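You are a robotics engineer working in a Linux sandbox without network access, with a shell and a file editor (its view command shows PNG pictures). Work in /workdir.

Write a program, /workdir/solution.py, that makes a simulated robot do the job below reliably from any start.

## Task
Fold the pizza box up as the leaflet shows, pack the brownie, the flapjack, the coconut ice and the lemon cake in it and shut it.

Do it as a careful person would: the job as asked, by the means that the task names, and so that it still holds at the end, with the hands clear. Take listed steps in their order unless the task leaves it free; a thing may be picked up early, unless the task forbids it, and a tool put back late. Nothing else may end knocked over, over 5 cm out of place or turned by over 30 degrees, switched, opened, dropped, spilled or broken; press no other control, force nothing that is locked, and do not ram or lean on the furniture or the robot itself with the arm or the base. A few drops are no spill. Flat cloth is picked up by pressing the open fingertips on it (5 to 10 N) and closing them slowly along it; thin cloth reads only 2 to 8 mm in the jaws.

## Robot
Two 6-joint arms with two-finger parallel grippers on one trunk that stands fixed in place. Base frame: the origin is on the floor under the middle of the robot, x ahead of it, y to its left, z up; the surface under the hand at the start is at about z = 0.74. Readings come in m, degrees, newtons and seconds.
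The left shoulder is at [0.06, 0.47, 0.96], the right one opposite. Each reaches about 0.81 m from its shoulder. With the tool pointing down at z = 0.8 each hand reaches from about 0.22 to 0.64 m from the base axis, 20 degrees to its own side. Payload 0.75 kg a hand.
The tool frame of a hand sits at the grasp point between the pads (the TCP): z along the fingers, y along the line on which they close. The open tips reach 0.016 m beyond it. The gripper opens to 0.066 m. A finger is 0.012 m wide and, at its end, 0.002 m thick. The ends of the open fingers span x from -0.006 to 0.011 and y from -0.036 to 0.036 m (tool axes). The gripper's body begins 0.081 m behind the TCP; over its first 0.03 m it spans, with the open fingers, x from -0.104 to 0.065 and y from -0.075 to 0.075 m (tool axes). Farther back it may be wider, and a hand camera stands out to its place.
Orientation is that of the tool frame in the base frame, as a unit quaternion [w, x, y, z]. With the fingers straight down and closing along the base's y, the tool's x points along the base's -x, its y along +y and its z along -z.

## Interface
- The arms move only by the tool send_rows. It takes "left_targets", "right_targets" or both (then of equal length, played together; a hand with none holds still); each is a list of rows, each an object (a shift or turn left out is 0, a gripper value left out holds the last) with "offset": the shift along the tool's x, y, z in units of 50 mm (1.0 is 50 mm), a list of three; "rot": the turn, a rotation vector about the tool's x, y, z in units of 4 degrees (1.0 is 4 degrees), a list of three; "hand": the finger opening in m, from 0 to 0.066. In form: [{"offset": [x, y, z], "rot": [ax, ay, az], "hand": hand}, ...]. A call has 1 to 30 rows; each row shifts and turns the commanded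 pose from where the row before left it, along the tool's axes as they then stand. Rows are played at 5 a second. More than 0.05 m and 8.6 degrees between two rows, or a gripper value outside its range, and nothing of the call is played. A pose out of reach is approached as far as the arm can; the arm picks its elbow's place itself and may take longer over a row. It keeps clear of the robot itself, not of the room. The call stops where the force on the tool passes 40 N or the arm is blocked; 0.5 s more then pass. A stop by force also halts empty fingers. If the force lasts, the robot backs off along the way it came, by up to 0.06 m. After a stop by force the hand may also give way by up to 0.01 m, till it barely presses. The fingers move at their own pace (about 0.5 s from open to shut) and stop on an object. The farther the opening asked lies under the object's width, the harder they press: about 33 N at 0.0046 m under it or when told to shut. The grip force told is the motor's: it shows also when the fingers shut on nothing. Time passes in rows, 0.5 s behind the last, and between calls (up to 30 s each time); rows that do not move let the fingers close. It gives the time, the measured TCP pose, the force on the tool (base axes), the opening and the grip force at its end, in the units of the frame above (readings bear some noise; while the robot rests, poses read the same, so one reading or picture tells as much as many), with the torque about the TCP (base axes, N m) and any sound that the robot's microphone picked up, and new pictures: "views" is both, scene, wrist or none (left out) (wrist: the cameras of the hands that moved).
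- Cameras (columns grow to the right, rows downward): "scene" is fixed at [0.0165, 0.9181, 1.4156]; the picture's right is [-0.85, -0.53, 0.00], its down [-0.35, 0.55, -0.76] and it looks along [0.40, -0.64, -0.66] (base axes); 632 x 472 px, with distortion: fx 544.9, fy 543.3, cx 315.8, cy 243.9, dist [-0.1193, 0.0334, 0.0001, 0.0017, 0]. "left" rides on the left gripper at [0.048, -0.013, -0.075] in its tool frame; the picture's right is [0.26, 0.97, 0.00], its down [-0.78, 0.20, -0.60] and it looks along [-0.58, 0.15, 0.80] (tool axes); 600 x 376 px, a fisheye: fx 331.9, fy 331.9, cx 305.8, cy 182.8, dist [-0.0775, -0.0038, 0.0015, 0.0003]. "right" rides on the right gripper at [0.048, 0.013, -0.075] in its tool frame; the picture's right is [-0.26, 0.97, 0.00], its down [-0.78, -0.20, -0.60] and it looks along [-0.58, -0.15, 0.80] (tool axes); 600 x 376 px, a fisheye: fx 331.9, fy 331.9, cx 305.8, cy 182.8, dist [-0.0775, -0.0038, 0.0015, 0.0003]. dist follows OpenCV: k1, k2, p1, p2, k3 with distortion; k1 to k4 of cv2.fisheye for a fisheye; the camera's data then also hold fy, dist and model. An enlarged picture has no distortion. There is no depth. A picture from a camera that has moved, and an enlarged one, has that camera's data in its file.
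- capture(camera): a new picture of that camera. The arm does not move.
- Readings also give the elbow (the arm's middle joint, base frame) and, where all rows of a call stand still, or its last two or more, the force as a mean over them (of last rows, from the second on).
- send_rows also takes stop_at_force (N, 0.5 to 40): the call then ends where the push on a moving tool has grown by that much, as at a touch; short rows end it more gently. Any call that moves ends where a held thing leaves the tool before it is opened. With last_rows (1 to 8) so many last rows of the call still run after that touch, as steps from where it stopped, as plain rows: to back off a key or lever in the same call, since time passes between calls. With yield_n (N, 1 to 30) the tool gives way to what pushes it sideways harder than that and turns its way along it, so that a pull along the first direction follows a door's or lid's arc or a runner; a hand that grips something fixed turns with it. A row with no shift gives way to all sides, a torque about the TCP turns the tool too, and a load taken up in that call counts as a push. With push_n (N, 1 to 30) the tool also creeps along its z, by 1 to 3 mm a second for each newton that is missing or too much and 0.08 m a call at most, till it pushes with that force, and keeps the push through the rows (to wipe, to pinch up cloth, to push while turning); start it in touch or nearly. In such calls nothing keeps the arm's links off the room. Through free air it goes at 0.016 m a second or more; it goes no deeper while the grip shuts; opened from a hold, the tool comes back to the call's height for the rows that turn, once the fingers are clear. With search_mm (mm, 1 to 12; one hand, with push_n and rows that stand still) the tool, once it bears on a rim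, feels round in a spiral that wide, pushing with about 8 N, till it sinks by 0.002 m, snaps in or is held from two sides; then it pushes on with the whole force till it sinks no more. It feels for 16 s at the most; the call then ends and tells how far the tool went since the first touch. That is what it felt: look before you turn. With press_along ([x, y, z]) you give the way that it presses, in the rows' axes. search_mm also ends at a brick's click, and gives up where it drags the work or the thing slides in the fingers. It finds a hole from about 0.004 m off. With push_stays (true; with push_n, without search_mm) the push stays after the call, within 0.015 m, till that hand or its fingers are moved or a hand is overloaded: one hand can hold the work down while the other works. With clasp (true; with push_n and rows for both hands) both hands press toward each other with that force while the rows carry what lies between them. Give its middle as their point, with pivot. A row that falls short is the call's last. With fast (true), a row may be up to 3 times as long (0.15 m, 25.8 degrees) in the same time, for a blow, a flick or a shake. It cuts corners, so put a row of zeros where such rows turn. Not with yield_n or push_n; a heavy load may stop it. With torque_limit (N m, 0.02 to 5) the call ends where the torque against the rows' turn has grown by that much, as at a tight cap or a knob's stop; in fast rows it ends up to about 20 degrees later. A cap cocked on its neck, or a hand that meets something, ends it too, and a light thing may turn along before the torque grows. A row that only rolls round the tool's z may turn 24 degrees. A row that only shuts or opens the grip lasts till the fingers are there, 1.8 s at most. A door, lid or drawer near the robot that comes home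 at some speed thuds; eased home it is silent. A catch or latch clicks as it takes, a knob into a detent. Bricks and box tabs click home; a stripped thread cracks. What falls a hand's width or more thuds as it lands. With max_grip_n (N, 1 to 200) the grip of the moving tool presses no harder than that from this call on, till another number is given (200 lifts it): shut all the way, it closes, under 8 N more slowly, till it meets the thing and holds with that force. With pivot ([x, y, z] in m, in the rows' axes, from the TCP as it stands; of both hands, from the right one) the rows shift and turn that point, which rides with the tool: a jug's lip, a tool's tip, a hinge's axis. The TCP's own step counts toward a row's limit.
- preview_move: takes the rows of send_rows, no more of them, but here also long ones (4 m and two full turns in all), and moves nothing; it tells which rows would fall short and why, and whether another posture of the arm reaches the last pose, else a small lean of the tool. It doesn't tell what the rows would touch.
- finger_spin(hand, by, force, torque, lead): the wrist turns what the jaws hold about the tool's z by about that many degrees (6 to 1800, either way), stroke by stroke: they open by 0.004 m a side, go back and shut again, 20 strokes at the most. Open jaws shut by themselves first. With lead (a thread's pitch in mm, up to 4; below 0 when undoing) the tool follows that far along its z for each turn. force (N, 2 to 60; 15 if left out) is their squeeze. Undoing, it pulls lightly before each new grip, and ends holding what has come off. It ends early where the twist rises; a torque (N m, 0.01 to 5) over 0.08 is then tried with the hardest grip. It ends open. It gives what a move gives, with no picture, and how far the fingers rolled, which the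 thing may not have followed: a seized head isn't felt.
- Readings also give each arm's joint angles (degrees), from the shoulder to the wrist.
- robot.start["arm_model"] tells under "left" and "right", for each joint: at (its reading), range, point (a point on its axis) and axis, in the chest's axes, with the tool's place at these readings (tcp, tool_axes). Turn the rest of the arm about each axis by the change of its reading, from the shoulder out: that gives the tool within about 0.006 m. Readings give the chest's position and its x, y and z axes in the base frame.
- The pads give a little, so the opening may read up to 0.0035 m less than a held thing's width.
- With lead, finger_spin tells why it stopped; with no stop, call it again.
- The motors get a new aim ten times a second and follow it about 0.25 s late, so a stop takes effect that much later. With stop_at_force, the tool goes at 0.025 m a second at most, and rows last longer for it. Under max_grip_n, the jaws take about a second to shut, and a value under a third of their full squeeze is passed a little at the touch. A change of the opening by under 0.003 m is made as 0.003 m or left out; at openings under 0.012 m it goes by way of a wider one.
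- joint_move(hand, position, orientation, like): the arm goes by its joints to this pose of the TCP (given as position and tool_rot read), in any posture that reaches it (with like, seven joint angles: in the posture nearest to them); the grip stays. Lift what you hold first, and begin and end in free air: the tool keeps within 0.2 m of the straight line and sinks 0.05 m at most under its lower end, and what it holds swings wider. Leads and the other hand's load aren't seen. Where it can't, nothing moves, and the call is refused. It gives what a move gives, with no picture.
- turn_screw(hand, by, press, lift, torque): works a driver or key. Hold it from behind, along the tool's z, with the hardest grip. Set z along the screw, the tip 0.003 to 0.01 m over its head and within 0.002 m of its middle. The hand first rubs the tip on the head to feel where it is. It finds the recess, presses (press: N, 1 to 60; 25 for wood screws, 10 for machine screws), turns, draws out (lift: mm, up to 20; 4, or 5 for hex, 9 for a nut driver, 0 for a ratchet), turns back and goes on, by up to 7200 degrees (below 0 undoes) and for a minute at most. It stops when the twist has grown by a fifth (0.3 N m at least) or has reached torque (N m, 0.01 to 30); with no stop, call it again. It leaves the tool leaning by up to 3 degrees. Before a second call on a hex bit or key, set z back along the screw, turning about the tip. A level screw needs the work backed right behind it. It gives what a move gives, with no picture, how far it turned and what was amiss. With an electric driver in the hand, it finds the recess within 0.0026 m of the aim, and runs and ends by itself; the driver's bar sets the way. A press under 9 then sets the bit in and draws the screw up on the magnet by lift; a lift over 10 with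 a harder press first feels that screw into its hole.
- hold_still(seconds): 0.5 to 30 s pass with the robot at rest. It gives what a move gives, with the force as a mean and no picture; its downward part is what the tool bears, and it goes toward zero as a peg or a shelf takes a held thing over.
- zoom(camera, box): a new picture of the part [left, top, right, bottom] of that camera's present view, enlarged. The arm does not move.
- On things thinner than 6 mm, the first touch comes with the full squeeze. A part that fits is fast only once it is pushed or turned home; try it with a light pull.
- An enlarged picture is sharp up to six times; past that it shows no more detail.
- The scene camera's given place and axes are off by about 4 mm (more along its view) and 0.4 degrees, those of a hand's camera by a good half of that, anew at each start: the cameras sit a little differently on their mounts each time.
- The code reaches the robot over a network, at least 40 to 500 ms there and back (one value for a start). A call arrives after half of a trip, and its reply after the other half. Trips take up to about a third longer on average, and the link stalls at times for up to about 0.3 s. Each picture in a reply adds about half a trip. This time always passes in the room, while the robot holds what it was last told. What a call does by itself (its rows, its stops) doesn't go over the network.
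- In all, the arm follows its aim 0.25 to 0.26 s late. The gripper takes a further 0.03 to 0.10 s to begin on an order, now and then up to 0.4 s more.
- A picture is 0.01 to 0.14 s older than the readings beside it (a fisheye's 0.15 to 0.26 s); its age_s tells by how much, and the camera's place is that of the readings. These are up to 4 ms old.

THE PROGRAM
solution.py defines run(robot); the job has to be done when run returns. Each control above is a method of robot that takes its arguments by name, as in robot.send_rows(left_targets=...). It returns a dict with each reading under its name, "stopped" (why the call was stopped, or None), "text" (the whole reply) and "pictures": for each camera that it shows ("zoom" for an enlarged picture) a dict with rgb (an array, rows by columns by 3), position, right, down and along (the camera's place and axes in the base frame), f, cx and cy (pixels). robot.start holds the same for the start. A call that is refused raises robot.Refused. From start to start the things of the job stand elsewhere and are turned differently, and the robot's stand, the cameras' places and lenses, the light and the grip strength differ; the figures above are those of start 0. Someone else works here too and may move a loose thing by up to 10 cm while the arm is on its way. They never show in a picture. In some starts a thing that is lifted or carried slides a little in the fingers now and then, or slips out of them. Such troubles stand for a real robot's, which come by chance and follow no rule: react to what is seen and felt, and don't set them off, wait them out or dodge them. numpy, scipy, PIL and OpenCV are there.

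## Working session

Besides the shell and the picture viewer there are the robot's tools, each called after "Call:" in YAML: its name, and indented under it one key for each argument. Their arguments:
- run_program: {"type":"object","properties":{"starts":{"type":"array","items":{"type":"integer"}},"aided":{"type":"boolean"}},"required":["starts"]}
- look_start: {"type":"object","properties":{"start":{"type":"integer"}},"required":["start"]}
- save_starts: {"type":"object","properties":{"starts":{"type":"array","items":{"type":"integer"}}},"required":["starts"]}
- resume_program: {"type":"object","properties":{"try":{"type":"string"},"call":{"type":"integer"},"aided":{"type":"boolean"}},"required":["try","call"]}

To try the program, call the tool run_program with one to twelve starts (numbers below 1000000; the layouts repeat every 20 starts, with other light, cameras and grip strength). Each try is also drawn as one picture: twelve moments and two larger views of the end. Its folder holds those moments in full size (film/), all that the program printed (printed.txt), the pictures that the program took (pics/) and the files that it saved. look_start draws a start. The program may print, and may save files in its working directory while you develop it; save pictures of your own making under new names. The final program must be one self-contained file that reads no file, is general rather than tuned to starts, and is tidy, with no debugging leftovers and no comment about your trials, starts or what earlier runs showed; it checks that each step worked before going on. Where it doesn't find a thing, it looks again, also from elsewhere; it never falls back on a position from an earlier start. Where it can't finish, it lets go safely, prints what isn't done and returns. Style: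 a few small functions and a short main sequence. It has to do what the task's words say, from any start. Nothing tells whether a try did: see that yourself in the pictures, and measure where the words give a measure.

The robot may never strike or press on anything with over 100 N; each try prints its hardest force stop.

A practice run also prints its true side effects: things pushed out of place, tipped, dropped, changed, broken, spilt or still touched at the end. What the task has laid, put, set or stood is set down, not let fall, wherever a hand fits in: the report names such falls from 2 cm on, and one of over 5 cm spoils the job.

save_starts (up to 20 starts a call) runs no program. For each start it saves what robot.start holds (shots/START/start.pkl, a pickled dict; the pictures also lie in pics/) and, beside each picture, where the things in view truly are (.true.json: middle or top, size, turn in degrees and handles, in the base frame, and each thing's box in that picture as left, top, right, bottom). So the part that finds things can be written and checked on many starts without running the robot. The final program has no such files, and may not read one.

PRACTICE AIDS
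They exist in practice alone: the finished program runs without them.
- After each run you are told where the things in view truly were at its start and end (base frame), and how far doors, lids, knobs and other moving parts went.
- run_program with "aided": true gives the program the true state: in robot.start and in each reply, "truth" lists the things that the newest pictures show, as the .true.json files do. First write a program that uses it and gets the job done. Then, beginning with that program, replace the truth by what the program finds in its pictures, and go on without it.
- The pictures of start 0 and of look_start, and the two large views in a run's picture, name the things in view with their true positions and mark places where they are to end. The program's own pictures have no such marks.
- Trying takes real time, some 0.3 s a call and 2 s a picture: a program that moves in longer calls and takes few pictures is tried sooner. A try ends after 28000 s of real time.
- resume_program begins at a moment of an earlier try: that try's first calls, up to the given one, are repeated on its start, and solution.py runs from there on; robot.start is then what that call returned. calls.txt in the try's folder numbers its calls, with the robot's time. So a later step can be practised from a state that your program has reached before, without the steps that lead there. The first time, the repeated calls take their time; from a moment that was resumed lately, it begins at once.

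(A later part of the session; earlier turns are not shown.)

```bash
cd /workdir; cat dev/see.py dev/cake.py dev/cal.py
```

```text
# ------------------------------------------------------------------ the box as hinged panels
def mirrored(half):
    return half + [(-u, v) for u, v in half[::-1]]


def make_panels():
    """name: (parent, middle of its crease, direction from the crease outward, outline), all as laid flat."""
    panels = {
        'floor': (None, (0, 0), 0, mirrored([(86.5, -91.6), (86.5, 91.6)])),
        'front': ('floor', (0, -91.6), -90, mirrored([(88.5, -142.6), (88.5, -91.6)])),
        'top': ('front', (0, -142.6), -90, mirrored([(84.5, -149.3), (84.5, -142.6)])),
        'inner': ('top', (0, -149.3), -90, mirrored([(31, -198), (32, -201), (64, -201), (65, -198), (82, -198),
                                                     (84.5, -149.3)])),
        'back': ('floor', (0, 91.6), 90, mirrored([(87, 91.6), (87, 143)])),
        'lid': ('back', (0, 143), 90, mirrored([(81.6, 143), (81.6, 316)])),
        'flap': ('lid', (0, 316), 90, mirrored([(78, 316), (66.5, 358.5)]))}
    wing = [(81.6, 150), (91, 151.5), (99, 156), (108, 166), (117, 179), (126, 196), (126, 293), (81.6, 309.5)]
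    ear = [(90, 88.3), (136.5, 88.3), (136.5, 127), (126, 147.5), (90, 147.5)]
    for name, s in (('near', -1), ('far', 1)):
        outline = [(86.5 * s, -88.3), (138 * s, -88.3), (138 * s, 88.3), (86.5 * s, 88.3)]
        panels[f'{name} side'] = ('floor', (86.5 * s, 0), 90 - 90 * s, outline)
        panels[f'{name} wing'] = ('lid', (81.6 * s, 245), 90 - 90 * s, [(u * s, v) for u, v in wing])
        for end, e in (('front', -1), ('back', 1)):
            panels[f'{name} {end} ear'] = (f'{name} side', (113 * s, 88.3 * e), 90 * e, [(u * s, v * e) for u, v in ear])
    return panels


def edge_points(outline):
    """Points along an outline in the card's middle plane, with their outward normals."""
    corners = np.c_[outline, np.full(len(outline), 1.5)]
    sense = np.sign(cv2.contourArea(np.float32(outline), True))
    found = [(a + (b - a) * s / norm(b - a), sense * np.cross(b - a, Z) / norm(b - a))
             for a, b in zip(corners, np.roll(corners, -1, 0)) for s in np.arange(3, norm(b - a) - 2, 4)]
    return np.array(found).transpose(1, 0, 2)


PANELS = make_panels()
NAMES = list(PANELS)
EDGES = [edge_points(outline) for *_, outline in PANELS.values()]
EDGE_OWNER = np.concatenate([np.full(edge.shape[1], i) for i, edge in enumerate(EDGES)])
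EDGE_POINT, EDGE_NORMAL = np.concatenate(EDGES, 1)


class Box:
    """Where the box lies (x, y, yaw), how far each of its creases is folded, and how sure that is."""

    def __init__(self, place, folds=None):
        self.place, self.folds, self.doubts = np.array(place, float), dict(folds or dict.fromkeys(NAMES, 0.0)), {}

    def expect(self, name, fold, doubt):
        self.folds[name], self.doubts[name] = fold, doubt

    def axes(self):
        return rot(Z, self.place[2])

    def at(self, u, v, z=0):
        return vec(*self.place[:2], 0) + self.axes() @ vec(u, v, z)

    def frames(self):
        """For each panel, the turn and shift that take it from the flat blank into the world."""
        frames = {None: (self.axes(), self.at(0, 0))}
        for name, (parent, crease, outward, _) in PANELS.items():
            (R, t), pivot = frames[parent], vec(*crease, 1.5)
            fold = rot(vec(sin(outward), -cos(outward), 0), self.folds[name])
            frames[name] = R @ fold, t + R @ (pivot - fold @ pivot)
        return [np.array([frames[name][k] for name in NAMES]) for k in (0, 1)]

    def point(self, name, u, v, z=1.5):
        """Where the point (u, v, z) of the flat blank now is, on the named panel."""
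        R, t = (part[NAMES.index(name)] for part in self.frames())
        return R @ vec(u, v, z) + t

    def top(self):
        return self.edges(Z)[0][:, 2].max()

    def edges(self, eye, which=slice(None)):
        """Edge points as they show from `eye`, their outward normals and the directions they run in."""
        R, t = (part[EDGE_OWNER[which]] for part in self.frames())
        p, out = np.einsum('nij,nj->ni', R, EDGE_POINT[which]) + t, np.einsum('nij,nj->ni', R, EDGE_NORMAL[which])
        face = R[:, :, 2] * np.sign(np.sum(R[:, :, 2] * (eye - p), 1))[:, None]
        return p + 1.5 * face * (np.sum(out * (eye - p), 1) < 0)[:, None], out, np.cross(face, out)

    def covers(self, eye, points):
        """Whether the rays from `eye` through the points meet the box."""
        hit = np.zeros(len(points), bool)
        for (*_, outline), R, t in zip(PANELS.values(), *self.frames()):
            o, d = (eye - t) @ R, (points - eye) @ R
            s = (1.5 - o[2]) / (d[:, 2] + 1e-9)
            corners = cv2.convexHull(np.float32(outline))[:, 0]
            a, b = np.roll(corners, -1, 0) - corners, (o + s[:, None] * d)[:, None, :2] - corners
            hit |= (s > 0) & np.all(a[:, 0] * b[..., 1] > a[:, 1] * b[..., 0], 1)
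        return hit

    def outline(self, eye):
        """The edge points on the box's silhouette from `eye`, and unit steps from them away from the box."""
        p, out, along = self.edges(eye)
        away = np.cross(along, p - eye)
        away *= (np.sign(np.sum(away * out, 1)) / norm(away))[:, None]
        inside, outside, farther = self.covers(eye, np.concatenate([p + s * away for s in (-3.5, 3, 7)])).reshape(3, -1)
        which = np.flatnonzero(inside & ~outside & ~farther)
        return which, p[which], away[which]


# ------------------------------------------------------------------ seeing the box
CARD = vec(215, 182, 135)


class View:
    """A hand camera's picture. `kind` is 1 on card, -1 on the table and 0 elsewhere."""

    def __init__(self, picture, hand):
        self.picture, self.hand, self.q = picture, hand, hand.q.copy()
        self.develop()

    def develop(self):
        """Apply the hand's calibration as it now stands."""
        self.eye, self.axes = self.hand.camera(self.q, self.hand.offsets, self.hand.mount_error)
        self.rgb = cv2.GaussianBlur(np.float32(self.picture['rgb'] * self.hand.gains), (0, 0), 0.7)
        self.contrast = self.rgb[..., 0] - self.rgb[..., 2]
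        self.warmth = self.contrast / (self.rgb.sum(2) + 60)
        self.kind = np.float32(self.warmth > 0.08) - np.float32(self.warmth < -0.04)

    def balance(self):
        """Take the camera's colour cast from the card, if the picture shows enough of it."""
        card = self.rgb[(self.warmth > 0.07) & (self.picture['rgb'].max(2) < 250)]
        if len(card) > 25000:
            gains = self.hand.gains * CARD / np.median(card, 0)
            self.hand.gains = gains / gains.mean()
            self.develop()
        return self

    def project(self, points, nudge=np.zeros(6)):
        """Pixels of world points; `nudge` shifts and turns the camera about the hand's fingertips."""
        pivot = self.eye + self.axes @ vec(0, 30, 100)
        d = ((points - pivot - nudge[:3]) @ rot(nudge[3:]) + pivot - self.eye) @ self.axes
        r, c = norm(d[..., :2]) + 1e-9, self.picture
        t = np.minimum(np.arctan2(r, d[..., 2]), 1.5)
        t = t * np.polyval([*c['dist'][3::-1], 1], t * t) / r
        return d[..., :2] * t[..., None] * (c['f'], c['fy']) + (c['cx'], c['cy'])

    def sample(self, image, pixels, order=1):
        return ndimage.map_coordinates(image, [pixels[..., 1], pixels[..., 0]], order=order)

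    def agreement(self, box):
        """How many points of the box's silhouette have card just inside and table just outside, and how many have not."""
        _, p, away = box.outline(self.eye)
        inside, outside = (self.sample(self.kind, self.project(p + s * away), 0) for s in (-3, 3))
        return np.sum((inside > 0) & (outside < 0)), np.sum((inside < 0) | (outside > 0))

    def score(self, box):
        return np.subtract(*self.agreement(box))

    def search(self, box, reach, spin):
        """The box at the best of a grid of places around its own."""
        _, p, away = box.outline(self.eye)
        steps = np.arange(-reach, reach + 1, 10.0)
        shifts = np.stack(np.meshgrid(steps, steps, [0]), -1).reshape(-1, 1, 3)
        centre, best = box.at(0, 0), (-np.inf, 0)
        for turn in np.arange(-spin, spin + 1, 3.0):
            inside, outside = (self.sample(self.kind, self.project(
                (p[::4] + s * away[::4] - centre) @ rot(Z, turn).T + centre + shifts), 0) for s in (-9, 9))
            scores = np.sum((inside > 0) & (outside < 0), 1) - 0.5 * np.sum((inside < 0) | (outside > 0), 1)
            if scores.max() > best[0]:
                best = scores.max(), vec(*shifts[scores.argmax(), 0, :2], turn)
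        return Box(box.place + best[1], box.folds)

    def edge_offsets(self, pixels, normals, reach):
        """Distances along the normals to the nearest change from card to table (NaN where there is none)."""
        steps = np.arange(-reach - 3, reach + 3.1, 0.5)
        line = pixels[:, None] + steps[:, None] * normals[:, None]
        contrast, kind = self.sample(self.contrast, line), self.sample(self.kind, line, 0)
        slope = contrast[:, 4:-8] - contrast[:, 8:-4]
        strength = np.where((kind[:, :-12] > 0) & (kind[:, 12:] < 0), slope, 0) * (1 - 0.3 * abs(steps[6:-6]) / reach)
        rows, best = np.arange(len(pixels)), np.clip(strength.argmax(1), 1, slope.shape[1] - 2)
        before, at, after = (slope[rows, best + k] for k in (-1, 0, 1))
        fine = np.clip(0.5 * (before - after) / np.minimum(before - 2 * at + after, -1e-3), -1, 1)
        return np.where(strength[rows, best] > 10, steps[6:-6][best] + 0.5 * fine, np.nan)

    def fit(self, box, place_sd, camera_sd, fold_sd):
        """Fit the box's place, its folds and the camera to the silhouette.

        Returns the fitted box, the camera's nudge, the covariance and the number of edge points that agree."""
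        names = list(fold_sd)
        sd = np.r_[np.repeat(place_sd, (2, 1)), np.repeat(camera_sd, 3), [fold_sd[name] for name in names]]
        x = np.zeros(len(sd))
        model = lambda x: Box(box.place + x[:3], {**box.folds, **{n: box.folds[n] + d for n, d in zip(names, x[9:])}})
        for reach in (30, 20, 12, 7, 4, 3):
            which, p, away = model(x).outline(self.eye)
            pixels = self.project(p, x[3:9])
            normals = self.project(p + away, x[3:9]) - pixels
            normals /= norm(normals)[:, None] + 1e-9
            offsets = self.edge_offsets(pixels, normals, reach)
            which, pixels, normals, offsets = (a[np.isfinite(offsets)] for a in (which, pixels, normals, offsets))
            J = np.transpose([np.sum((self.project(model(y).edges(self.eye, which)[0], y[3:9]) - pixels) * normals, 1)
                              for y in x + 1e-4 * np.eye(len(x))]) / 1e-4
            step, scale = np.zeros(len(x)), max(0.6, reach / 6)
            for _ in range(10):
                weight = 0.3 / (scale ** 2 + (offsets - J @ step) ** 2)
                information = J.T @ (J * weight[:, None]) + np.diag(sd ** -2.0)
                step = np.linalg.solve(information, J.T @ (weight * offsets) - x / sd ** 2)
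            x = x + step
        return model(x), x[3:9], np.linalg.inv(information), np.sum(abs(offsets - J @ step) < 1.2)

    def refold(self, box, name, doubt):
        """The box with one fold at the angle, near its own, that matches the picture best."""
        trials = [(Box(box.place, {**box.folds, name: box.folds[name] + change}), change)
                  for change in np.arange(-3 * doubt, 3 * doubt + 1, 4) if box.folds[name] + change > -20]
        return max(trials, key=lambda trial: self.score(trial[0]) - (trial[1] / doubt) ** 2)[0]

    def follow(self, box, reach=60, spin=12):
        """Bring the box's place and folds up to date, if the picture shows it well; tells whether it does."""
        fits = []
        for seen in (box, self.search(box, reach, spin)):
            seen = self.fit(seen, (8, 3), (0.5, 0.15), {})[0]
            for name in (name for name, doubt in box.doubts.items() if doubt > 8):
                seen = self.refold(seen, name, box.doubts[name])
            fits.append(self.fit(seen, (8, 3), (0.5, 0.15), box.doubts))
        seen, _, covariance, _ = fits[int(self.score(fits[1][0]) > self.score(fits[0][0]) + 6)]
        agreeing, against = self.agreement(seen)
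        if agreeing < 30 or against > 0.2 * agreeing:
            return False
        box.place, box.folds = seen.place, seen.folds
        box.doubts = dict(zip(box.doubts, np.maximum(3.5, np.sqrt(np.diag(covariance)[9:]))))
        return True


# ------------------------------------------------------------------ seeing the cakes
CAKE, THICK, SLAB = 48, 22, 8
# name: least hue, greatest hue, least chroma, and how far down from its top the cake has that colour
COLOURS = {'brownie': (10, 52, 0.17, THICK), 'flapjack': (52, 74, 0.47, THICK),
           'coconut ice': (-35, 5, 0.09, THICK / 2), 'lemon cake': (76, 115, 0.08, THICK)}


def cake_evidence(view, name):
    """1 where the picture has the cake's colour, -1 where it has another, 0 where it is dark or burnt out."""
    red, green, blue = np.moveaxis(np.log(view.rgb + 8), 2, 0)
    hue, chroma = atan(green - blue, red - green), np.hypot(green - blue, red - green)
    low, high, least, _ = COLOURS[name]
    clear = view.picture['rgb'].min(2) < 250
    return np.where((low < hue) & (hue < high) & (chroma > least), 1.0, -1.0 * (view.rgb[..., 1] > 90)) * clear


def find_cake(views, name, middle, reach, base=SLAB):
    """The best square of the cake's colour within reach of `middle`: (x, y, height of its middle, yaw), and its match."""
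    cell = 1 + (reach > 100)
    steps = np.arange(-reach - 40, reach + 40.1, cell)
    grid = np.stack(np.meshgrid(middle[0] + steps, middle[1] + steps, [base + THICK], indexing='ij'), -1)[:, :, 0]
    total, count = 0, 0.2
    for view in views:
        evidence, weight = cake_evidence(view, name), (view.eye[2] / norm(grid - view.eye)) ** 4
        seen = np.mean([view.sample(evidence, view.project(grid - depth * Z)) for depth in (0, COLOURS[name][3])], 0)
        total, count = total + weight * seen, count + weight * (seen != 0)
    patch, best = np.mgrid[-40:41:cell, -40:41:cell, :1][..., 0].T.swapaxes(0, 1), (-np.inf,)
    for yaw in np.arange(0, 90, 1.5 * cell):
        out = abs(patch @ rot(Z, yaw)).max(2) - CAKE / 2
        inside, around = np.clip(0.5 - out / cell, 0, 1), np.clip(0.5 - (out - 5) / cell, 0, 1)
        kernel = 0.7 * inside / inside.sum() - 0.3 * (around - inside) / (around - inside).sum()
        match = cv2.filter2D(total / count, -1, kernel, borderType=cv2.BORDER_CONSTANT)
        best = max(best, (match.max(), *grid.reshape(-1, 3)[match.argmax(), :2], base + THICK / 2, yaw))
    return vec(*best[1:]), best[0]


def find_cakes(views):
    """The four cakes, sought round the one that shows best, and the second worst of their matches."""
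    surest = max((find_cake(views, name, (430, -150), 260) for name in list(COLOURS)[:3]), key=lambda found: found[1])[0]
    found = {name: find_cake(views, name, surest, 130) for name in COLOURS}
    return {name: cake for name, (cake, _) in found.items()}, sorted(match for _, match in found.values())[1]


# ------------------------------------------------------------------ calibration
# Viewpoints: x and y from the box's middle, z, then yaw, lean and the direction of the lean.
SURVEY = {'left': [(-100, 110, 170, 0, 0, 0), (-40, 220, 130, -90, 0, 0), (-10, 320, 150, -120, 20, 90),
                   (-50, 100, 120, -90, 35, 0), (20, 100, 120, -90, 35, 180), (-50, 0, 130, 0, 30, 90),
                   (-50, 40, 130, 90, 10, 90), (-50, 200, 140, 90, 30, 90), (-80, 260, 140, 0, 25, -90)],
          'right': [(-80, -250, 200, 60, 10, -110), (-40, -260, 130, 90, 0, 0), (-80, -170, 130, 0, 30, -90),
                    (-50, -150, 130, -90, 40, -110), (0, -220, 150, 130, 20, 180), (-120, -220, 140, 45, 20, 0)]}
LEAFLET_SLOPE = 0.36


def look_from(hand, box, p, R):
    """Look from p or near it: within reach, and no farther out than the blank shows the table to be clear."""
    points = p + hull(OPEN) @ R.T
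    p[0] = max(240, p[0] - max(0, np.max(points[:, 0] - LEAFLET_SLOPE * points[:, 2]) - max(450, box.place[0] + 100)))
    spots = np.linspace(p, vec(min(p[0], 330), 380 * hand.side, p[2]), 20)
    hand.travel(spots[np.minimum(slack(posture(hand.side, spots, R)), 6).argmax()], R, OPEN)
    return hand.look().balance()


def sighting(view, box):
    """The camera's pose in the box frame, measured in one picture of the flat blank, with its covariance."""
    _, nudge, covariance, support = view.fit(box, (0.01, 0.01), (20, 5), {})
    pivot, R = view.eye + view.axes @ vec(0, 30, 100) + nudge[:3], rot(nudge[3:]) @ view.axes
    noise = covariance[3:9, 3:9] + np.diag(np.repeat([0.9, 0.2], 3) ** 2)
    B = box.axes()
    return view, (pivot - box.at(0, 0)) @ B, B.T @ R, np.linalg.inv(np.linalg.cholesky(noise)), support


def adjust(hands, box, sightings):
    """Find the joint offsets, camera mounts and box place that explain the sightings; returns their misfits."""
    def misfits(x):
        B, errors = rot(Z, x[2]), []
        for view, pivot, R, whiten, _ in sightings:
            eye, axes = view.hand.camera(view.q, *x[3:].reshape(2, 2, 6)[hands.index(view.hand)])
            shift = B @ pivot + vec(*x[:2], 0) - eye - axes @ vec(0, 30, 100)
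            errors.append(whiten @ np.r_[shift, rotvec(B @ R @ axes.T)])
        return np.reshape(errors, (-1, 6))

    sd = np.tile(np.repeat([2.5, 2.5, 0.3], (6, 3, 3)), 2)
    x = np.r_[box.place, np.ravel([(hand.offsets, hand.mount_error) for hand in hands])]
    x = least_squares(lambda x: np.r_[misfits(x).ravel(), x[3:] / sd], x, loss='soft_l1', f_scale=2, ftol=1e-4).x
    box.place = x[:3]
    for hand, (offsets, mount_error) in zip(hands, x[3:].reshape(2, 2, 6)):
        hand.offsets, hand.mount_error = offsets, mount_error
    return norm(misfits(x))


def calibrate(hands):
    """Find the flat blank and use it as a target for both arms and their cameras; returns it and the pictures."""
    for y in (240, 140, 340):
        for hand in hands:
            hand.offsets, hand.mount_error = np.zeros(6), np.zeros(6)
        hands[0].travel(vec(270, y, 260), tool(0), OPEN)
        views, sightings = [hands[0].look().balance()], []
        box = views[0].search(Box((350, 200, 0)), 200, 45)
        for hand in hands:
            for x, y, z, *attitude in SURVEY[hand.name]:
                views.append(look_from(hand, box, box.at(0, 0) + (x, y, z), tool(*attitude)))
                best = max((sighting(views[-1], seen) for seen in (box, views[-1].search(box, 50, 9))), key=lambda s: s[-1])
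                sightings += [best] * int(best[-1] > 40)
                misfits = adjust(hands, box, sightings)
            hand.park()
        if np.sum(misfits < 6) >= 13:
            return box, views
    raise Trouble('the flat box is not to be seen clearly')
```

```bash
cd /workdir; cat dev/lid.py dev/pack.py dev/dbg.py dev/e1.py dev/e_s1.py; cat sum.sh tr.sh lg.sh
```

```text
# ------------------------------------------------------------------ the lid
def swung(box, angle, flap=None):
    """The box with its lid swung up and over by `angle`: first the back wall stands up, then the lid comes down."""
    return Box(box.place, {**box.folds, 'back': min(angle, 90), 'lid': max(angle - 90, 0), 'flap': flap or box.folds['flap']})


def astride(box, tip, lean, gap, which, opening, load=FREE):
    """The waypoint that has the finger toward the lid (which = 1) or the front (-1) at `tip`, leaning toward the lid."""
    R = tool(box.place[2], lean, box.place[2] + 90)
    return tip - which * R[:, 1] * gap / 2, R, opening, load


def lift_point(box, angle, depth=26, opening=0, pull=0):
    """The hand on the flap's faces, with the lid lifted to `angle`."""
    flap = box.folds['flap']
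    tip = swung(box, angle, min(flap, 126 - angle)).point('flap', 0, 316 + depth)
    return astride(box, tip, max(-36, 90 - flap - angle), 0, 0, opening, push(pull * box.axes() @ vec(0, cos(angle), sin(angle))))


def raise_lid(bench):
    """Lift the lid by its flap, with the box pinned, so that the back wall's crease holds it off the table."""
    box, left = bench.box, bench.left
    ways = lambda: [(bench.right, pin_way(box, -86.5, -50, 53)), (left, [lift_point(box, angle) for angle in (0, 30, 60, 85, 106)])]

    def done():
        bench.inspect(0, 230)
        return box.folds['back'] + box.folds['lid'] > 27

    def step():
        bench.prepare(lambda: {0: ways()}, 0, 230)
        start = box.folds['back']
        left.travel(*lift_point(box, start, 110, 34)[:3])
        pin(bench.right, pin_way(box, -86.5, -50, 53), 16)
        left.move(lift_point(box, start, 26, 34))
        left.grip(0, 20)
        box.expect('back', 38, 12)
        box.expect('lid', 0, 4)
        for angle in np.linspace(start, 106, 12)[1:]:
            left.move(lift_point(box, angle, pull=3), step=25)
        bench.robot.hold_still(seconds=10)
        left.move(*[lift_point(box, angle) for angle in (95, 80, 65, 52)], step=25)
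        left.grip(40, 200)
        left.move(lift_point(box, 52, 90, 40))
        unpin(bench.right)

    bench.persist('the lid is not raised', done, step, 3)


def push_way(box, angles):
    """The left hand's shut fingertips on the lid's outer face, sliding toward its crease as it comes down."""
    return [astride(box, swung(box, angle).point('lid', 0, 143 + np.interp(angle, (130, 155), (146, 75)), 0), 33, 4, -1, 0)
            for angle in angles]


def backstop_way(box):
    """From the lid round to behind the back wall."""
    return [(box.at(0, v, z), tool(box.place[2], 28, box.place[2] + 90), 0, FREE) for v, z in ((40, 100), (120, 80), (115, 32), (95, 32))]


def tuck_point(box, angle, reach, depth, z=0, newtons=0):
    """The right hand with one fingertip on the lid and the other `reach` from its crease, `depth` below its top."""
    gap = min(OPEN, depth / sin(205 - angle))
    tip = swung(box, angle).point('lid', 0, 143 + reach - gap * cos(205 - angle), 0) + z * Z
    return astride(box, tip, -25, gap, 1, gap, push(box.axes() @ vec(0, newtons, 0)))


def push_lid(hand, box):
    """Swing the lid over from behind till its flap hangs just before the front wall."""
    start = np.clip(box.folds['back'] + box.folds['lid'] - 25, 20, 120)
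    way = push_way(box, (*np.arange(start, 131, 10), 140, 148, 155, 159))
    hand.travel(way[0][0] + box.axes() @ vec(0, 75, 0), way[0][1], 0)
    hand.move(*way, step=14)
    for name, fold in (('back', 90), ('lid', 70)):
        box.expect(name, fold, 5)


def tuck(hand, other, box):
    """Take the lid over, bend its flap in behind the front wall with the other hand as a backstop, and press it shut."""
    at = lambda *values: tuck_point(box, *values)
    hand.travel(*at(161, 212, 30, 60)[:3], height=160)
    hand.look().follow(box, 0, 0)
    hand.move(at(161, 212, 30, 45), at(161, 212, 30, 6))
    hand.settle(1.5)
    hand.move(at(161, 202, 30, 2), at(161, 186, 30, 0, 1), step=5, max_grip_n=12)
    other.move(*backstop_way(box)[:-1])
    other.move(backstop_way(box)[-1], step=8)
    for values in ((161, 178, 31, 0, 1), (161, 170, 32, 0, 1), (161, 165, 32, 0, 1.5), (164, 165, 32, 0, 1.5),
                   (167, 165, 31, 0, 1.5), (170, 165, 30, 0, 1.5)):
        hand.move(at(*values), step=4)
    for values in ((170, 178, 28), (171, 190, 24), (174, 205, 20), (178, 210, 20), (180, 210, 20), (182, 210, 20)):
        hand.move(at(*values), step=5)
    hand.robot.hold_still(seconds=5)
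    hand.move(at(180, 210, 20, 10), at(180, 210, 20, 100))
    other.go(other.goal()[0] + box.axes() @ vec(0, 40, 80))


def shut_lid(bench):
    box = bench.box
    ways = lambda: [(bench.left, push_way(box, (20, 60, 100, 130, 159)) + backstop_way(box)),
                    (bench.right, [tuck_point(box, 161, 212, 30, 60), tuck_point(box, 161, 165, 32), tuck_point(box, 180, 210, 20)])]

    def done():
        bench.inspect(0, 40, 0)
        return box.folds['back'] + box.folds['lid'] > 175

    def step():
        bench.prepare(lambda: {0: ways()}, 0, 40, 0)
        push_lid(bench.left, box)
        tuck(bench.right, bench.left, box)
        box.expect('lid', 90, 25)
        box.expect('flap', 90, 15)
        bench.left.height = 290

    bench.persist('the lid is not shut', done, step, 3)


# ------------------------------------------------------------------ the cakes
SLOTS = {'brownie': (33, 32), 'flapjack': (-33, 32), 'coconut ice': (33, -28), 'lemon cake': (-33, -28)}
LOOKOUTS = ((330, -170, 0), (400, -300, 60), (420, -100, -70), (260, -260, 0), (300, -40, -50), (300, -360, 50))


def survey(bench):
    """Calibrate the arms on the flat blank, find the cakes and map the table."""
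    bench.right.park()
    bench.box, views = calibrate([bench.left, bench.right])
    for view in views:
        view.develop()
    for i, (x, y, yaw) in enumerate(LOOKOUTS):
        bench.right.travel(vec(x, y, 220), tool(yaw), OPEN)
        views.append(bench.right.look())
        if i >= 2:
            bench.cakes, match = find_cakes([view for view in views if view.hand is bench.right])
            if match > 0.4:
                bench.table = Table(views, bench.box, bench.cakes.values())
                return
    raise Trouble('the cakes are not to be seen clearly')


def cake_grips(hand, cake, lean):
    """The four ways to stand at a cake at (x, y, z, yaw) with the fingers on two of its faces."""
    return {(hand, lean, i): [(hand, [(vec(*cake[:2], z), tool(yaw, lean, yaw + 180), OPEN, FREE) for z in (80, cake[2])])]
            for i, yaw in enumerate(cake[3] + vec(90, 0, 180, -90))}


def in_box(box, cake):
    return abs((cake[:3] - box.at(0, 0)) @ box.axes())[:2].max() < 62


def spot(bench, hand, name):
    """Look for a cake round where it is thought to be, and note its place; tells whether it is seen."""
    view = hand.look()
    cake, _ = find_cake([view], name, bench.cakes[name], 150, bench.cakes[name][2] - THICK / 2)
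    base = 3 if in_box(bench.box, cake) else SLAB * (bench.table.off_slab(cake) < 0)
    cake, match = find_cake([view], name, cake, 15, base)
    if match > 0.35:
        bench.cakes[name] = cake
    return match > 0.35


def seek(bench, name):
    """Search the slab, the box and the table between them for a cake that is not where it was."""
    box, right = bench.box, bench.right
    bench.left.park()
    for x, y, yaw in ((*(bench.cakes[name][:2] - (30, 60)), 60), (box.place[0] - 30, -60, 90), *LOOKOUTS):
        with suppress(Stopped):
            right.travel(vec(x, y, 170), tool(yaw), OPEN)
            if spot(bench, right, name):
                return
    raise Trouble(f'the {name} is not to be seen')


def take(bench, hand, lean, name):
    """Line the hand up over a cake, checking by eye, and grip it gently; returns the pose in which it was gripped."""
    grips = cake_grips(hand, bench.cakes[name], lean)
    yaw = bench.cakes[name][3] + (90, 0, 180, -90)[bench.choose(grips)[2]]
    hand.travel(bench.cakes[name][:3] + 28 * Z, tool(yaw, lean, yaw + 180), OPEN)
    for _ in range(4):
        hand.settle(2)
        aimed = bench.cakes[name]
        if not spot(bench, hand, name):
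            seek(bench, name)
            break
        cake = bench.cakes[name]
        turn = (cake[3] - yaw + 45) % 90 - 45
        p, R, yaw = cake[:3], tool(yaw + turn, lean, yaw + turn + 180), yaw + turn
        hand.go(p + 28 * Z, R)
        if norm(cake[:2] - aimed[:2]) < 6 and abs(turn) < 8:
            hand.go(p, R, step=12)
            hand.grip(36, 4)
            hand.play([(hand.aim, None, FREE)] * 2)
            if 38 < hand.gap < 52:
                return p, R
            break
    raise Stopped(f'the {name} is not in the fingers')


def release(hand, p, R):
    hand.go(p + Z, R, step=8)
    hand.grip(56, 200)
    hand.go(p + 30 * Z, R)


def pack_cake(bench, name):
    box, view = bench.box, (0, 60)
    slot = lambda: np.r_[box.at(*SLOTS[name], 3 + THICK / 2), box.place[2]]

    def step():
        reach = {(hand, lean): bench.room(cake_grips(hand, bench.cakes[name], lean))
                 for hand in (bench.right, bench.left) for lean in (24, 12, 30)}
        styles = [style for style, room in reach.items() if room >= min(ENOUGH, max(reach.values()))]
        puts = lambda: {key: way for hand, lean in styles for key, way in cake_grips(hand, slot(), lean).items()}
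        bench.inspect(*view)
        hand, lean, i = bench.prepare(puts, *view)
        p, R = puts()[hand, lean, i][0][1][1][:2]
        hand.other.park()
        source = take(bench, hand, lean, name)
        try:
            hand.travel(p + 64 * Z, R, height=78)
            hand.settle(2)
        except Stopped:
            hand.travel(source[0] + 20 * Z, source[1], height=78)
            release(hand, *source)
            raise
        if hand.gap > 38:
            release(hand, p, R)
        bench.cakes[name] = slot()
        hand.go(p + 70 * Z, R, OPEN)
        if not spot(bench, hand, name):
            bench.cakes[name] = np.r_[(p + source[0]) / 2, 0]
            seek(bench, name)

    bench.persist(f'the {name} is not in the box', lambda: in_box(box, bench.cakes[name]), step, 5)



import pickle, time, os, glob, traceback
np.set_printoptions(suppress=True, linewidth=200, precision=1)
LOG = open('log.txt', 'w')
START = int(re.findall(r'start(\d+)', os.getcwd())[0])
TRUE = {'left side': 'near side', 'right side': 'far side', 'left front ear': 'near front ear', 'right front ear': 'far front ear', 'left back ear': 'near back ear',
        'right back ear': 'far back ear', 'front wall': 'front', 'wall top': 'top', 'inner wall': 'inner', 'back wall': 'back', 'lid': 'lid', 'left lid wing': 'near wing',
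        'right lid wing': 'far wing', 'lid flap': 'flap'}
SHORT = {'near side': 'NS', 'far side': 'FS', 'near front ear': 'nf', 'far front ear': 'ff', 'near back ear': 'nb', 'far back ear': 'fb', 'front': 'F', 'top': 'T', 'inner': 'I',
         'back': 'B', 'lid': 'lid', 'near wing': 'nw', 'far wing': 'fw', 'flap': 'fl', 'floor': ''}
KNOWN, SHOWN, LAST, CALLS, VERBOSE, CLOCK = {}, {}, {}, [0], [True], [0]
def log(*a): print(*a, file=LOG, flush=True)
def truth(reply):
    T = {t['name'].replace('pizza box ', ''): t for t in reply.get('truth', [])}
    for k in ('brownie', 'flapjack', 'coconut ice', 'lemon cake', 'square cake slab'):
        if k in T and k in LAST and norm(np.subtract(T[k]['centre'], LAST[k]['centre'])) > 0.012 and T[k]['centre'][2] < 0.765: log('  MOVED', k, LAST[k]['centre'], T[k]['centre'], T[k]['yaw'], T[k]['tilt'])
    LAST.update(T)
    KNOWN.update({TRUE[k]: t['now'] for k, t in T.items() if k in TRUE})
    return T
def true_box():
    b = LAST.get('pizza box')
    return b and Box([b['centre'][0] * 1000, b['centre'][1] * 1000, b['yaw']], {**dict.fromkeys(NAMES, 0.0), **KNOWN})
def angles(reply):
    T = truth(reply); s = ''
    for k, v in KNOWN.items():
        if abs(v - SHOWN.get(k, 0)) > 1.5: s += f' {SHORT[k]}={v:.0f}'; SHOWN[k] = v
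    if 'pizza box' in T:
        b = T['pizza box']; t = f' [{b["centre"][0]*1000:.0f},{b["centre"][1]*1000:.0f},{b["yaw"]:.0f}' + (f' tilt{b["tilt"]}]' if b['tilt'] else ']')
        if t != SHOWN.get('box'): s += t; SHOWN['box'] = t
    return s
def ints(v): return ','.join(f'{round(x)}' for x in v)
def trace(h):
    (p, R), (g, G) = h.pose(), h.goal(); r = h.reply
    words = [l[:100] for l in r['text'].split('\n') if any(w in l for w in ('sound', 'heard', 'click', 'thud', 'clear of'))]
    log(f'{h.name[0]}#{CALLS[0]} @{ints(g)} e{ints(p - g)} F{ints(h.force)} M{ints(100 * np.array(r[h.name + "_moment"])[:2])} a{ints(10 * rotvec(R @ G.T)[:2])} g{h.gap:.1f}/{h.squeeze:.0f}{angles(r)}', *words)
class Counted:
    def __init__(s, robot): s.robot, s.start, s.Refused = robot, robot.start, robot.Refused
    def __getattr__(s, k):
        f = getattr(s.robot, k)
        def call(**o):
            CALLS[0] += 1
            try: r = f(**o)
            except s.Refused as e: log('  REFUSED', k, str(e)[:200]); raise
            truth(r); CLOCK[0] = r.get('t', CLOCK[0])
            if r.get('stopped'): log('  STOP', CALLS[0], r['stopped'][:90])
            if 'out of reach' in r.get('text', ''): log('  REACH', CALLS[0], [l[60:260] for l in r['text'].split('\n') if 'reach' in l])
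            if 'heard' in r.get('text', ''): log('  HEARD', CALLS[0], [l[:80] for l in r['text'].split('\n') if 'heard' in l])
            return r
        return call
def wrap(owner, name):
    """Decorator: f(original, *args) replaces owner.name."""
    def deco(f):
        if owner is None: old = globals()[name]; globals()[name] = lambda *a, **k: f(old, *a, **k)
        else: old = getattr(owner, name); setattr(owner, name, lambda *a, **k: f(old, *a, **k))
    return deco
@wrap(Hand, 'play')
def _(old, self, steps, **o):
    try: return old(self, steps, **o)
    except Stopped as e: log('  STOPPED', e); raise
    finally: trace(self)
@wrap(Hand, 'look')
def _(old, self):
    v = old(self); v.call = CALLS[0]
    pickle.dump(dict(picture=v.picture, name=self.name, q=v.q, mount=self.mount, offsets=self.offsets, mount_error=self.mount_error, gains=self.gains, t=self.reply['t'], gap=self.gap,
                     truth=dict(LAST), known=dict(KNOWN), box=BENCH and BENCH[0].box and vars(BENCH[0].box)), open(f'view{CALLS[0]:04d}.pkl', 'wb'))
    return v
@wrap(View, 'follow')
def _(old, self, box, *a):
    ok, t = old(self, box, *a), true_box()
    folds = ' '.join(f'{SHORT[k]}={t.folds[k]:.0f}' + (f'({box.folds[k] - t.folds[k]:+.0f})' if abs(box.folds[k] - t.folds[k]) > 3.5 else '') for k in NAMES if abs(t.folds[k]) > 1 or abs(box.folds[k]) > 1) if t else \
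        ' '.join(f'{SHORT[k]}={box.folds[k]:.0f}' for k in box.doubts)
    log('  seen' if ok else '  UNSEEN', self.call, f'[{ints((t or box).place)}] e{ints(box.place - (t or box).place)}', 'n' + ints(self.agreement(box)), folds)
    return ok
@wrap(Straddle, 'leave')
def _(old, self): log('  reached', round(self.reached), 'from', round(self.rest)); old(self)
@wrap(Straddle, 'pull')
def _(old, self, d): log('  carry pull'); old(self, d)
@wrap(Bench, 'carry')
def _(old, self, way, place): log('  carry', ints(place)); old(self, way, place)
@wrap(Bench, 'prepare')
def _(old, self, options, *a):
    key = old(self, options, *a); here = self.box.place[None]
    log('  room', round(self.rooms(options(), here).max()), round(self.box_room(here)[0]), str([getattr(k, 'name', k) for k in key]).replace(' ', '') if key else ''); return key
@wrap(None, 'crease')
def _(old, bench, name, *a): log('--', name); old(bench, name, *a)
@wrap(None, 'adjust')
def _(old, hands, box, sightings):
    m = old(hands, box, sightings); ADJ[:] = [s[-1] for s in sightings], m; return m
@wrap(None, 'calibrate')
def _(old, hands):
    try: box, views = old(hands)
    finally: log('  cal', ints(ADJ[0]), ints(ADJ[1]), hands[0].offsets, hands[1].offsets)
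    if true_box(): log('  cal place', box.place - true_box().place)
    return box, views
@wrap(None, 'spot')
def _(old, bench, hand, name):
    ok, t, c = old(bench, hand, name), LAST.get(name), bench.cakes[name]
    log('  cake', name[:4], 'seen' if ok else 'UNSEEN', CALLS[0], ints(c), 'e' + ints([*(c[:2] - 1000 * np.array(t['centre'][:2])), (c[3] - t['yaw'] + 45) % 90 - 45]) if t else ''); return ok
@wrap(None, 'find_cakes')
def _(old, views):
    cakes, m = old(views); log('  cakes', round(m, 2), *[ints(c[:2] - 1000 * np.array(LAST[n]['centre'][:2])) for n, c in cakes.items() if n in LAST]); return cakes, m
@wrap(None, 'fold_ear')
def _(old, bench, name, *a): log('--', name); old(bench, name, *a)
ADJ, BENCH = [], []
def snap(robot, cam='scene'): robot.capture(camera=cam)
def save(name, bench):
    """Checkpoint for resume_program."""
    state = dict(hands=[{k: v for k, v in vars(h).items() if k not in ('robot', 'reply', 'other')} for h in (bench.left, bench.right)], known=KNOWN, last=LAST, calls=CALLS[0],
                 box=vars(bench.box), table=vars(bench.table), cakes=bench.cakes)
    pickle.dump(state, open(f'ck_{name}.pkl', 'wb')); log('CKPT', name, CALLS[0], f't{CLOCK[0]:.0f}')
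def made(cls, d):
    o = cls.__new__(cls); vars(o).update(d); return o
def load(robot, file):
    s = pickle.load(open(file, 'rb'))
    left, right = (made(Hand, {**d, 'robot': robot, 'reply': robot.start}) for d in s['hands'])
    left.other, right.other = right, left
    KNOWN.update(s['known']); LAST.update(s['last']); CALLS[0] = s['calls']
    return made(Bench, dict(robot=robot, left=left, right=right, box=made(Box, s['box']), table=made(Table, s['table']), cakes=s['cakes']))
def run(robot):
    robot, names = Counted(robot), [f.__name__ for f in STEPS]
    truth(robot.start)
    if robot.start['t'] > 0:
        tag = open('/workdir/dev/resume.txt').read().split()
        bench, names = load(robot, glob.glob(f'/workdir/runs/{tag[0]}_start{START}/ck_{tag[1]}.pkl')[0]), tag[2:] or names[names.index(tag[1]) + 1:]
    else:
        bench, names = Bench(robot), names[:names.index(UPTO) + 1]
    BENCH.append(bench)
    try:
        for name in names:
            log('---', name)
            globals()[name](bench)
            save(name, bench)
    except Exception as e:
        log('TROUBLE', repr(e), '' if isinstance(e, Trouble) else traceback.format_exc())
    bench.withdraw()
UPTO = 'shut_lid'

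V = dict(deep=(26, 4, 13, 0), fast=(0, 4, 13, 1), both=(26, 4, 13, 1), deep7=(26, 7, 17, 0), fast7=(0, 7, 17, 1), both7=(26, 7, 17, 1))
TRIALS = {18: 'deep fast both deep7 fast7 both7', 4: 'fast both deep fast7 both7 deep7', 10: 'both deep fast both7 deep7 fast7'}
def trials(bench):
    box, hand, todo = bench.box, bench.left, TRIALS[START].split() * 2
    for name in ('far side', 'near side', 'far wing', 'inner', 'near wing') * 2:
        _, (u, v), outward, _ = PANELS[name]
        if KNOWN.get(name, 0) > 1.5 or bench.room(straddles(bench, name)) < 8: continue
        key = todo.pop(0); deep, D, G, fast = V[key]
        log('--', name, key)
        try:
            bench.inspect(u, v, -90 * (outward % 180 == 0))
            s = Straddle(hand, box, name, *bench.choose(straddles(bench, name)))
            s.land()
            s.step(20, 0, s.lean, 62, 60, 6)
            hand.grip(54, 6)
            log('  share', round(s.share(), 2))
            if deep:
                p, R, g, _ = s.at(s.lean, hand.gap, 54)
                hand.move((p, R, g, push(-deep * Z, s.out * 0.35 * hand.gap)))
                log('  share', round(s.share(), 2))
                hand.grip(54, 10)
                s.wanted = hand.force
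            s.step(27, D / 2, s.lean + 0.7, hand.gap, hand.gap - 6, 0.8 * G)
            s.step(27, D, 0, hand.gap, hand.gap - 7, G)
            if fast:
                g = hand.gap - s.span(0); s.lean = 28
                hand.move(*[s.at(l, g + s.span(l), g + s.span(l) - 7) for l in (7, 14, 21, 28)], step=30)
            else:
                for lean in (4, 9, 15, 21, 28):
                    g = hand.gap
                    s.step(27, D, lean, g - 0.5, g - 7, G)
                    if hand.gap < g - 4.5: break
            s.leave()
        except Stopped:
            bench.withdraw()
STEPS, UPTO = (survey, trials), 'trials'
#!/usr/bin/env python3
"""sum.sh [starts...] (env R run, S first stage regex, V=1 verbose): compact summary of a run's logs"""
import sys,re,os,glob
run=os.environ.get('R') or sorted(os.listdir('/workdir/runs'))[-1][:3]
for d in sorted(glob.glob(f'/workdir/runs/{run}_start*'),key=lambda d:int(d.split('start')[1])):
    n=d.split('start')[1]
    if sys.argv[1:] and n not in sys.argv[1:]: continue
    out,old,on,place=f'\n#{n}',{},not os.environ.get('S'),None
    gauge=(0,0,0)
    for f in sorted(glob.glob(f'/workdir/runs/*_start{n}/log.txt')):
        g=re.findall(r'cal place \[(.*)\]',open(f).read())
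        if g and f.split('/')[3][:3]<=run: gauge=[float(x) for x in g[0].split()]
    for l in open(d+'/log.txt'):
        l=l.strip(); add=''
        if l.startswith('---'):
            if os.environ.get('S') and re.search(os.environ['S'],l): on=True
            if os.environ.get('E') and re.search(os.environ['E'],l): on=False
            add='\n '+l[4:].replace('fold_','')+':'
        elif l.startswith('--'): add=' |'
        elif l.startswith(('seen','UNSEEN')):
            m=re.search(r'(\d+) \[(.*?)\] e(\S+) n(\S+) ?(.*)',l); p=[int(x) for x in m[2].split(',')]; e=[int(x)-round(g) for x,g in zip(m[3].split(','),gauge)]
            if l[0]=='U': add+=f' UNSEEN{m[1]}({m[4]})'
            if not place or max(abs(a-b) for a,b in zip(p,place))>12: add+=f' [{m[2]}]'
            place=p
            if max(abs(e[0]),abs(e[1]),2*abs(e[2]))>4 and l[0]=='s': add+=' e'+','.join(map(str,e))
            for k,v,err in re.findall(r'(\w+)=(-?\d+)(?:\((\S+)\))?',m[5]):
                v,err=int(v),int(err or 0); o=old.get(k,(0,0))
                if abs(v-o[0])>(2 if v<10 else 6) or abs(err)>7 and abs(err-o[1])>5: add+=f' {k}={v}'+(f'({err:+})' if err else ''); old[k]=v,err
        elif l.startswith('STOP '): add=' STOP'+(re.findall(r'at (\d+) N',l) or ['slip'])[0]
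        elif l.startswith('STOPPED'): add=' NOREACH' if 'reach' in l else ''
        elif l.startswith('REACH'): add=' GUARD'+l.split()[1]
        elif l.startswith('HEARD'): add=' '+re.search(r'heard: ([^\'"]*)',l)[1]
        elif l.startswith('reached'): add=' r'+l.split()[1]
        elif l.startswith('room'): w=l.split(); add=f' room{w[1]},{w[2]}' if min(int(w[1]),int(w[2]))<2 else ''
        elif l.startswith('carry'): add=' >pull' if 'pull' in l else ' >'
        elif l.startswith('CKPT'): add=' @'+l.split()[2]
        elif l.startswith('cal place'): add=' '+l[10:]
        elif l.startswith(('TROUBLE','MOVED','REFUSED','cake','File','Error')): add=' '+l[:150]
        if on or l.startswith('TROUBLE'): out+=add
    print(out,end='')
print()
#!/usr/bin/env python3
"""tr.sh [starts]: one line per crease: gap/squeeze:Fz:angle for each loaded step (env R, S)"""
import sys,re,os,glob
run=os.environ.get('R') or sorted(os.listdir('/workdir/runs'))[-1][:3]
for d in sorted(glob.glob(f'/workdir/runs/{run}_start*')):
    n=d.split('start')[1]
    if sys.argv[1:] and n not in sys.argv[1:]: continue
    out,on=f'#{n}',False
    for l in open(d+'/log.txt'):
        l=l.strip()
        if l.startswith('-- '): on=bool(re.search(os.environ.get('S','.'),l)); out+='\n'+l[3:]+':' if on else ''
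        if not on: continue
        m=re.match(r'l#\d+ @\S+ e(\S+) F(\S+) .* g(\S+)/(\d+)(.*)',l)
        if m:
            F=[int(x) for x in m[2].split(',')]; a=re.findall(r'(NS|FS|I|fw|nw|fl|F)=(-?\d+)',m[5])
            if F[2]>8 and float(m[3])<64: out+=f' {float(m[3]):.0f}/{m[4]}'+(f':{F[2]}' if os.environ.get('V') else '')
            if a: out+='>'+','.join(x[1] for x in a)
        elif l.startswith('STOP '): out+=' STOP'+(re.findall(r'at (\d+) N',l) or ['slip'])[0]
        elif l.startswith('REACH'): out+=' GUARD'
        elif l.startswith('share'): out+=' s'+l[6:]
        elif l.startswith('reached'): out+=' |'
        elif l.startswith('seen'): out+=' '+re.search(r'\[.*?\]',l)[0]
    print(out)
#!/bin/bash
# lg.sh [start] : log of the newest run (env N,F,W,G=grep pattern,R=run)
n=${R:-$(ls /workdir/runs | tail -1 | cut -c1-3)}
for d in /workdir/runs/${n}_start${1:-*}; do echo "== $d"; sed 's/stopped (\(left\|right\) hand): the held thing left.*/SLIP/' $d/log.txt | grep -E -e "${G:-.}" | cut -c1-${W:-170} | tail -n +${F:-1} | head -${N:-80}; done
```

```bash
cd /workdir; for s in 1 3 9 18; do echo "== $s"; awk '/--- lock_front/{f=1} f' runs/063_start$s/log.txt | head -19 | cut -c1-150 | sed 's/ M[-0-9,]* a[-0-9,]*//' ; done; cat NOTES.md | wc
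```

```text
== 1
--- lock_front
l#541 @321,124,125 e1,0,0 F2,-3,-2 g65.9/0
l#542 @321,124,125 e1,0,0 F2,-3,0 g65.9/0
  seen 543 [331,198,-13] e5,-9,-1 n44,3 F=51(-5) I=69(+4) NS=77 nf=82(+6) nb=97(-6) FS=77 ff=81 fb=98
  carry 350,160,8
l#544 @244,213,125 e2,0,3 F2,-2,-1 g34.0/0
l#545 @244,213,79 e0,-1,1 F0,0,2 g34.0/0
l#546 @244,213,29 e-2,0,1 F1,0,1 g34.0/0
l#547 @244,213,29 e-1,1,0 F2,0,4 g1.9/30 NS=89 nf=86 [323,199,-13]
l#548 @256,147,29 e0,2,1 F-1,2,2 g1.9/30 [338,168,9]
l#549 @256,147,29 e0,1,0 F-1,2,1 g21.8/0 NS=80 nf=82
l#550 @256,147,79 e-1,2,0 F-1,1,-2 g21.8/0
l#551 @360,91,125 e2,4,0 F-2,3,0 g65.5/0
l#552 @360,91,125 e2,3,0 F-2,2,-1 g65.5/0
  seen 553 [338,168,9] e6,-8,-1 n54,2 F=50 I=69 NS=80(-5) nf=82 nb=97(-6) FS=77 ff=81 fb=98
  room 20 21 
l#554 @393,23,123 e-1,0,-1 F-5,5,-1 g51.7/0
l#555 @393,23,108 e-2,2,-3 F1,-2,1 g51.7/0
l#556 @387,67,60 e-1,-4,4 F2,-4,7 g48.3/0 I=100 T=3 ff=109 nf=98 F=74
== 3
--- lock_front
l#496 @385,171,126 e1,1,-1 F2,-2,-1 g65.7/0
l#497 @385,171,126 e1,1,-1 F3,-1,-1 g65.7/0
  seen 498 [415,231,-28] e2,1,0 n114,0 F=54 T=2 I=65(+7) NS=76 nf=81 nb=97 FS=79 ff=81 fb=98
  carry 360,146,0
l#499 @334,277,126 e2,0,0 F2,-1,0 g33.5/0
l#500 @334,277,79 e1,2,-1 F0,-1,1 g33.5/0
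l#501 @334,277,29 e1,1,0 F0,0,2 g33.5/0
l#502 @334,277,29 e2,1,-1 F1,-2,5 g2.0/26 nf=86 NS=88 [410,233,-29]
l#503 @266,146,29 e0,0,0 F-1,1,1 g2.0/26 [350,142,-1]
l#504 @266,146,29 e0,0,0 F-1,2,0 g21.8/0 nf=81 NS=80 [351,142,-1]
l#505 @266,146,79 e0,-1,0 F0,0,-2 g21.8/0
l#506 @360,76,125 e1,2,0 F-3,2,0 g65.9/0
l#507 @360,76,125 e1,2,0 F-3,2,0 g65.9/0
  seen 508 [351,142,-1] e2,-2,0 n67,4 F=53 T=2 I=65(+7) NS=80(-6) nf=81 nb=97 FS=79 ff=81 fb=98
  room 20 31 
l#509 @280,410,270 e1,0,1 F1,0,1 g65.9/0
l#510 @353,70,125 e-2,-2,0 F-2,3,0 g65.9/0
l#511 @353,70,125 e-1,-3,0 F-2,2,0 g65.9/0
== 9
--- lock_front
l#530 @368,147,125 e0,-1,1 F3,-3,-2 g66.0/0
l#531 @368,147,125 e0,-1,1 F2,-3,0 g66.0/0
  seen 532 [380,217,-14] e5,-4,0 n120,0 F=48 T=4(-4) I=75(+4) NS=75 nf=81 nb=97 FS=75 ff=81 fb=97
  carry 360,146,0
l#533 @293,237,121 e1,-3,2 F2,-4,-1 g34.1/0
l#534 @293,237,79 e-1,-1,2 F0,0,1 g34.1/0
l#535 @293,237,29 e0,0,0 F0,-1,0 g34.1/0
l#536 @293,237,29 e0,1,-1 F-1,0,2 g1.9/32 NS=89 nf=86 [373,219,-14]
l#537 @265,146,29 e0,1,-1 F0,2,0 g1.9/31 [348,150,0]
l#538 @265,146,29 e0,0,-1 F-1,2,0 g21.8/0 NS=84 nf=81 [348,149,0]
l#539 @265,146,79 e0,0,-1 F0,0,-2 g21.8/0
l#540 @360,76,125 e-2,-1,-2 F-2,3,0 g66.0/0
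l#541 @360,76,125 e-2,-1,-2 F-2,3,0 g66.0/0
  seen 542 [348,149,0] e6,-3,0 n116,0 F=47 T=4(-4) I=75(+5) NS=84 nf=81 nb=97 FS=75 ff=80 fb=97
  room 20 65 
l#543 @384,10,119 e-1,-1,-2 F-4,5,0 g51.8/0
l#544 @384,10,108 e1,-1,3 F2,0,1 g51.8/0
l#545 @384,48,60 e-1,-2,2 F2,-5,5 g48.7/0 F=68 I=100 NS=81 nf=85 ff=107 [348,150,0]
== 18
--- lock_front
l#522 @385,115,125 e1,-1,-1 F2,-3,-1 g66.1/0
l#523 @385,115,125 e1,0,-1 F2,-3,-1 g66.1/0
  seen 524 [400,184,-12] e0,-1,-1 n122,0 F=52 T=6(-6) I=75(+6) NS=78 nf=80 nb=97(-7) FS=78 ff=80 fb=97
  carry 360,146,0
l#525 @309,203,121 e1,-1,0 F2,-2,0 g33.9/0
l#526 @309,203,79 e-1,1,-2 F1,0,0 g33.9/0
l#527 @309,203,29 e-2,3,-1 F0,-1,2 g33.9/0
l#528 @309,203,29 e-2,4,-2 F0,0,3 g1.8/26 nf=87 NS=90 [390,185,-13]
l#529 @266,146,29 e1,0,-2 F-2,2,2 g1.8/26 [353,143,-1]
l#530 @266,146,29 e0,-1,-2 F-1,2,0 g22.0/0 nf=82 NS=83 [353,143,0]
l#531 @266,146,79 e0,-1,-2 F0,0,-2 g22.0/0
l#532 @360,76,125 e-2,2,-3 F-3,3,0 g66.1/0
l#533 @360,76,125 e-1,2,-3 F-3,3,-1 g66.1/0
  seen 534 [353,143,0] e1,0,-1 n103,0 F=51 T=6(-6) I=75(+6) NS=83(-5) nf=82 nb=97(-7) FS=78 ff=80 fb=97
  room 20 32 
l#535 @383,12,119 e-2,1,-4 F-4,5,0 g52.2/0
l#536 @383,12,108 e-1,0,-2 F0,-1,2 g52.2/0
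l#537 @383,44,60 e-2,-3,2 F2,-4,5 g49.0/0 nf=87 F=69 T=8 NS=81 I=98 ff=102 [353,144,0]
     60    1710   10419
```

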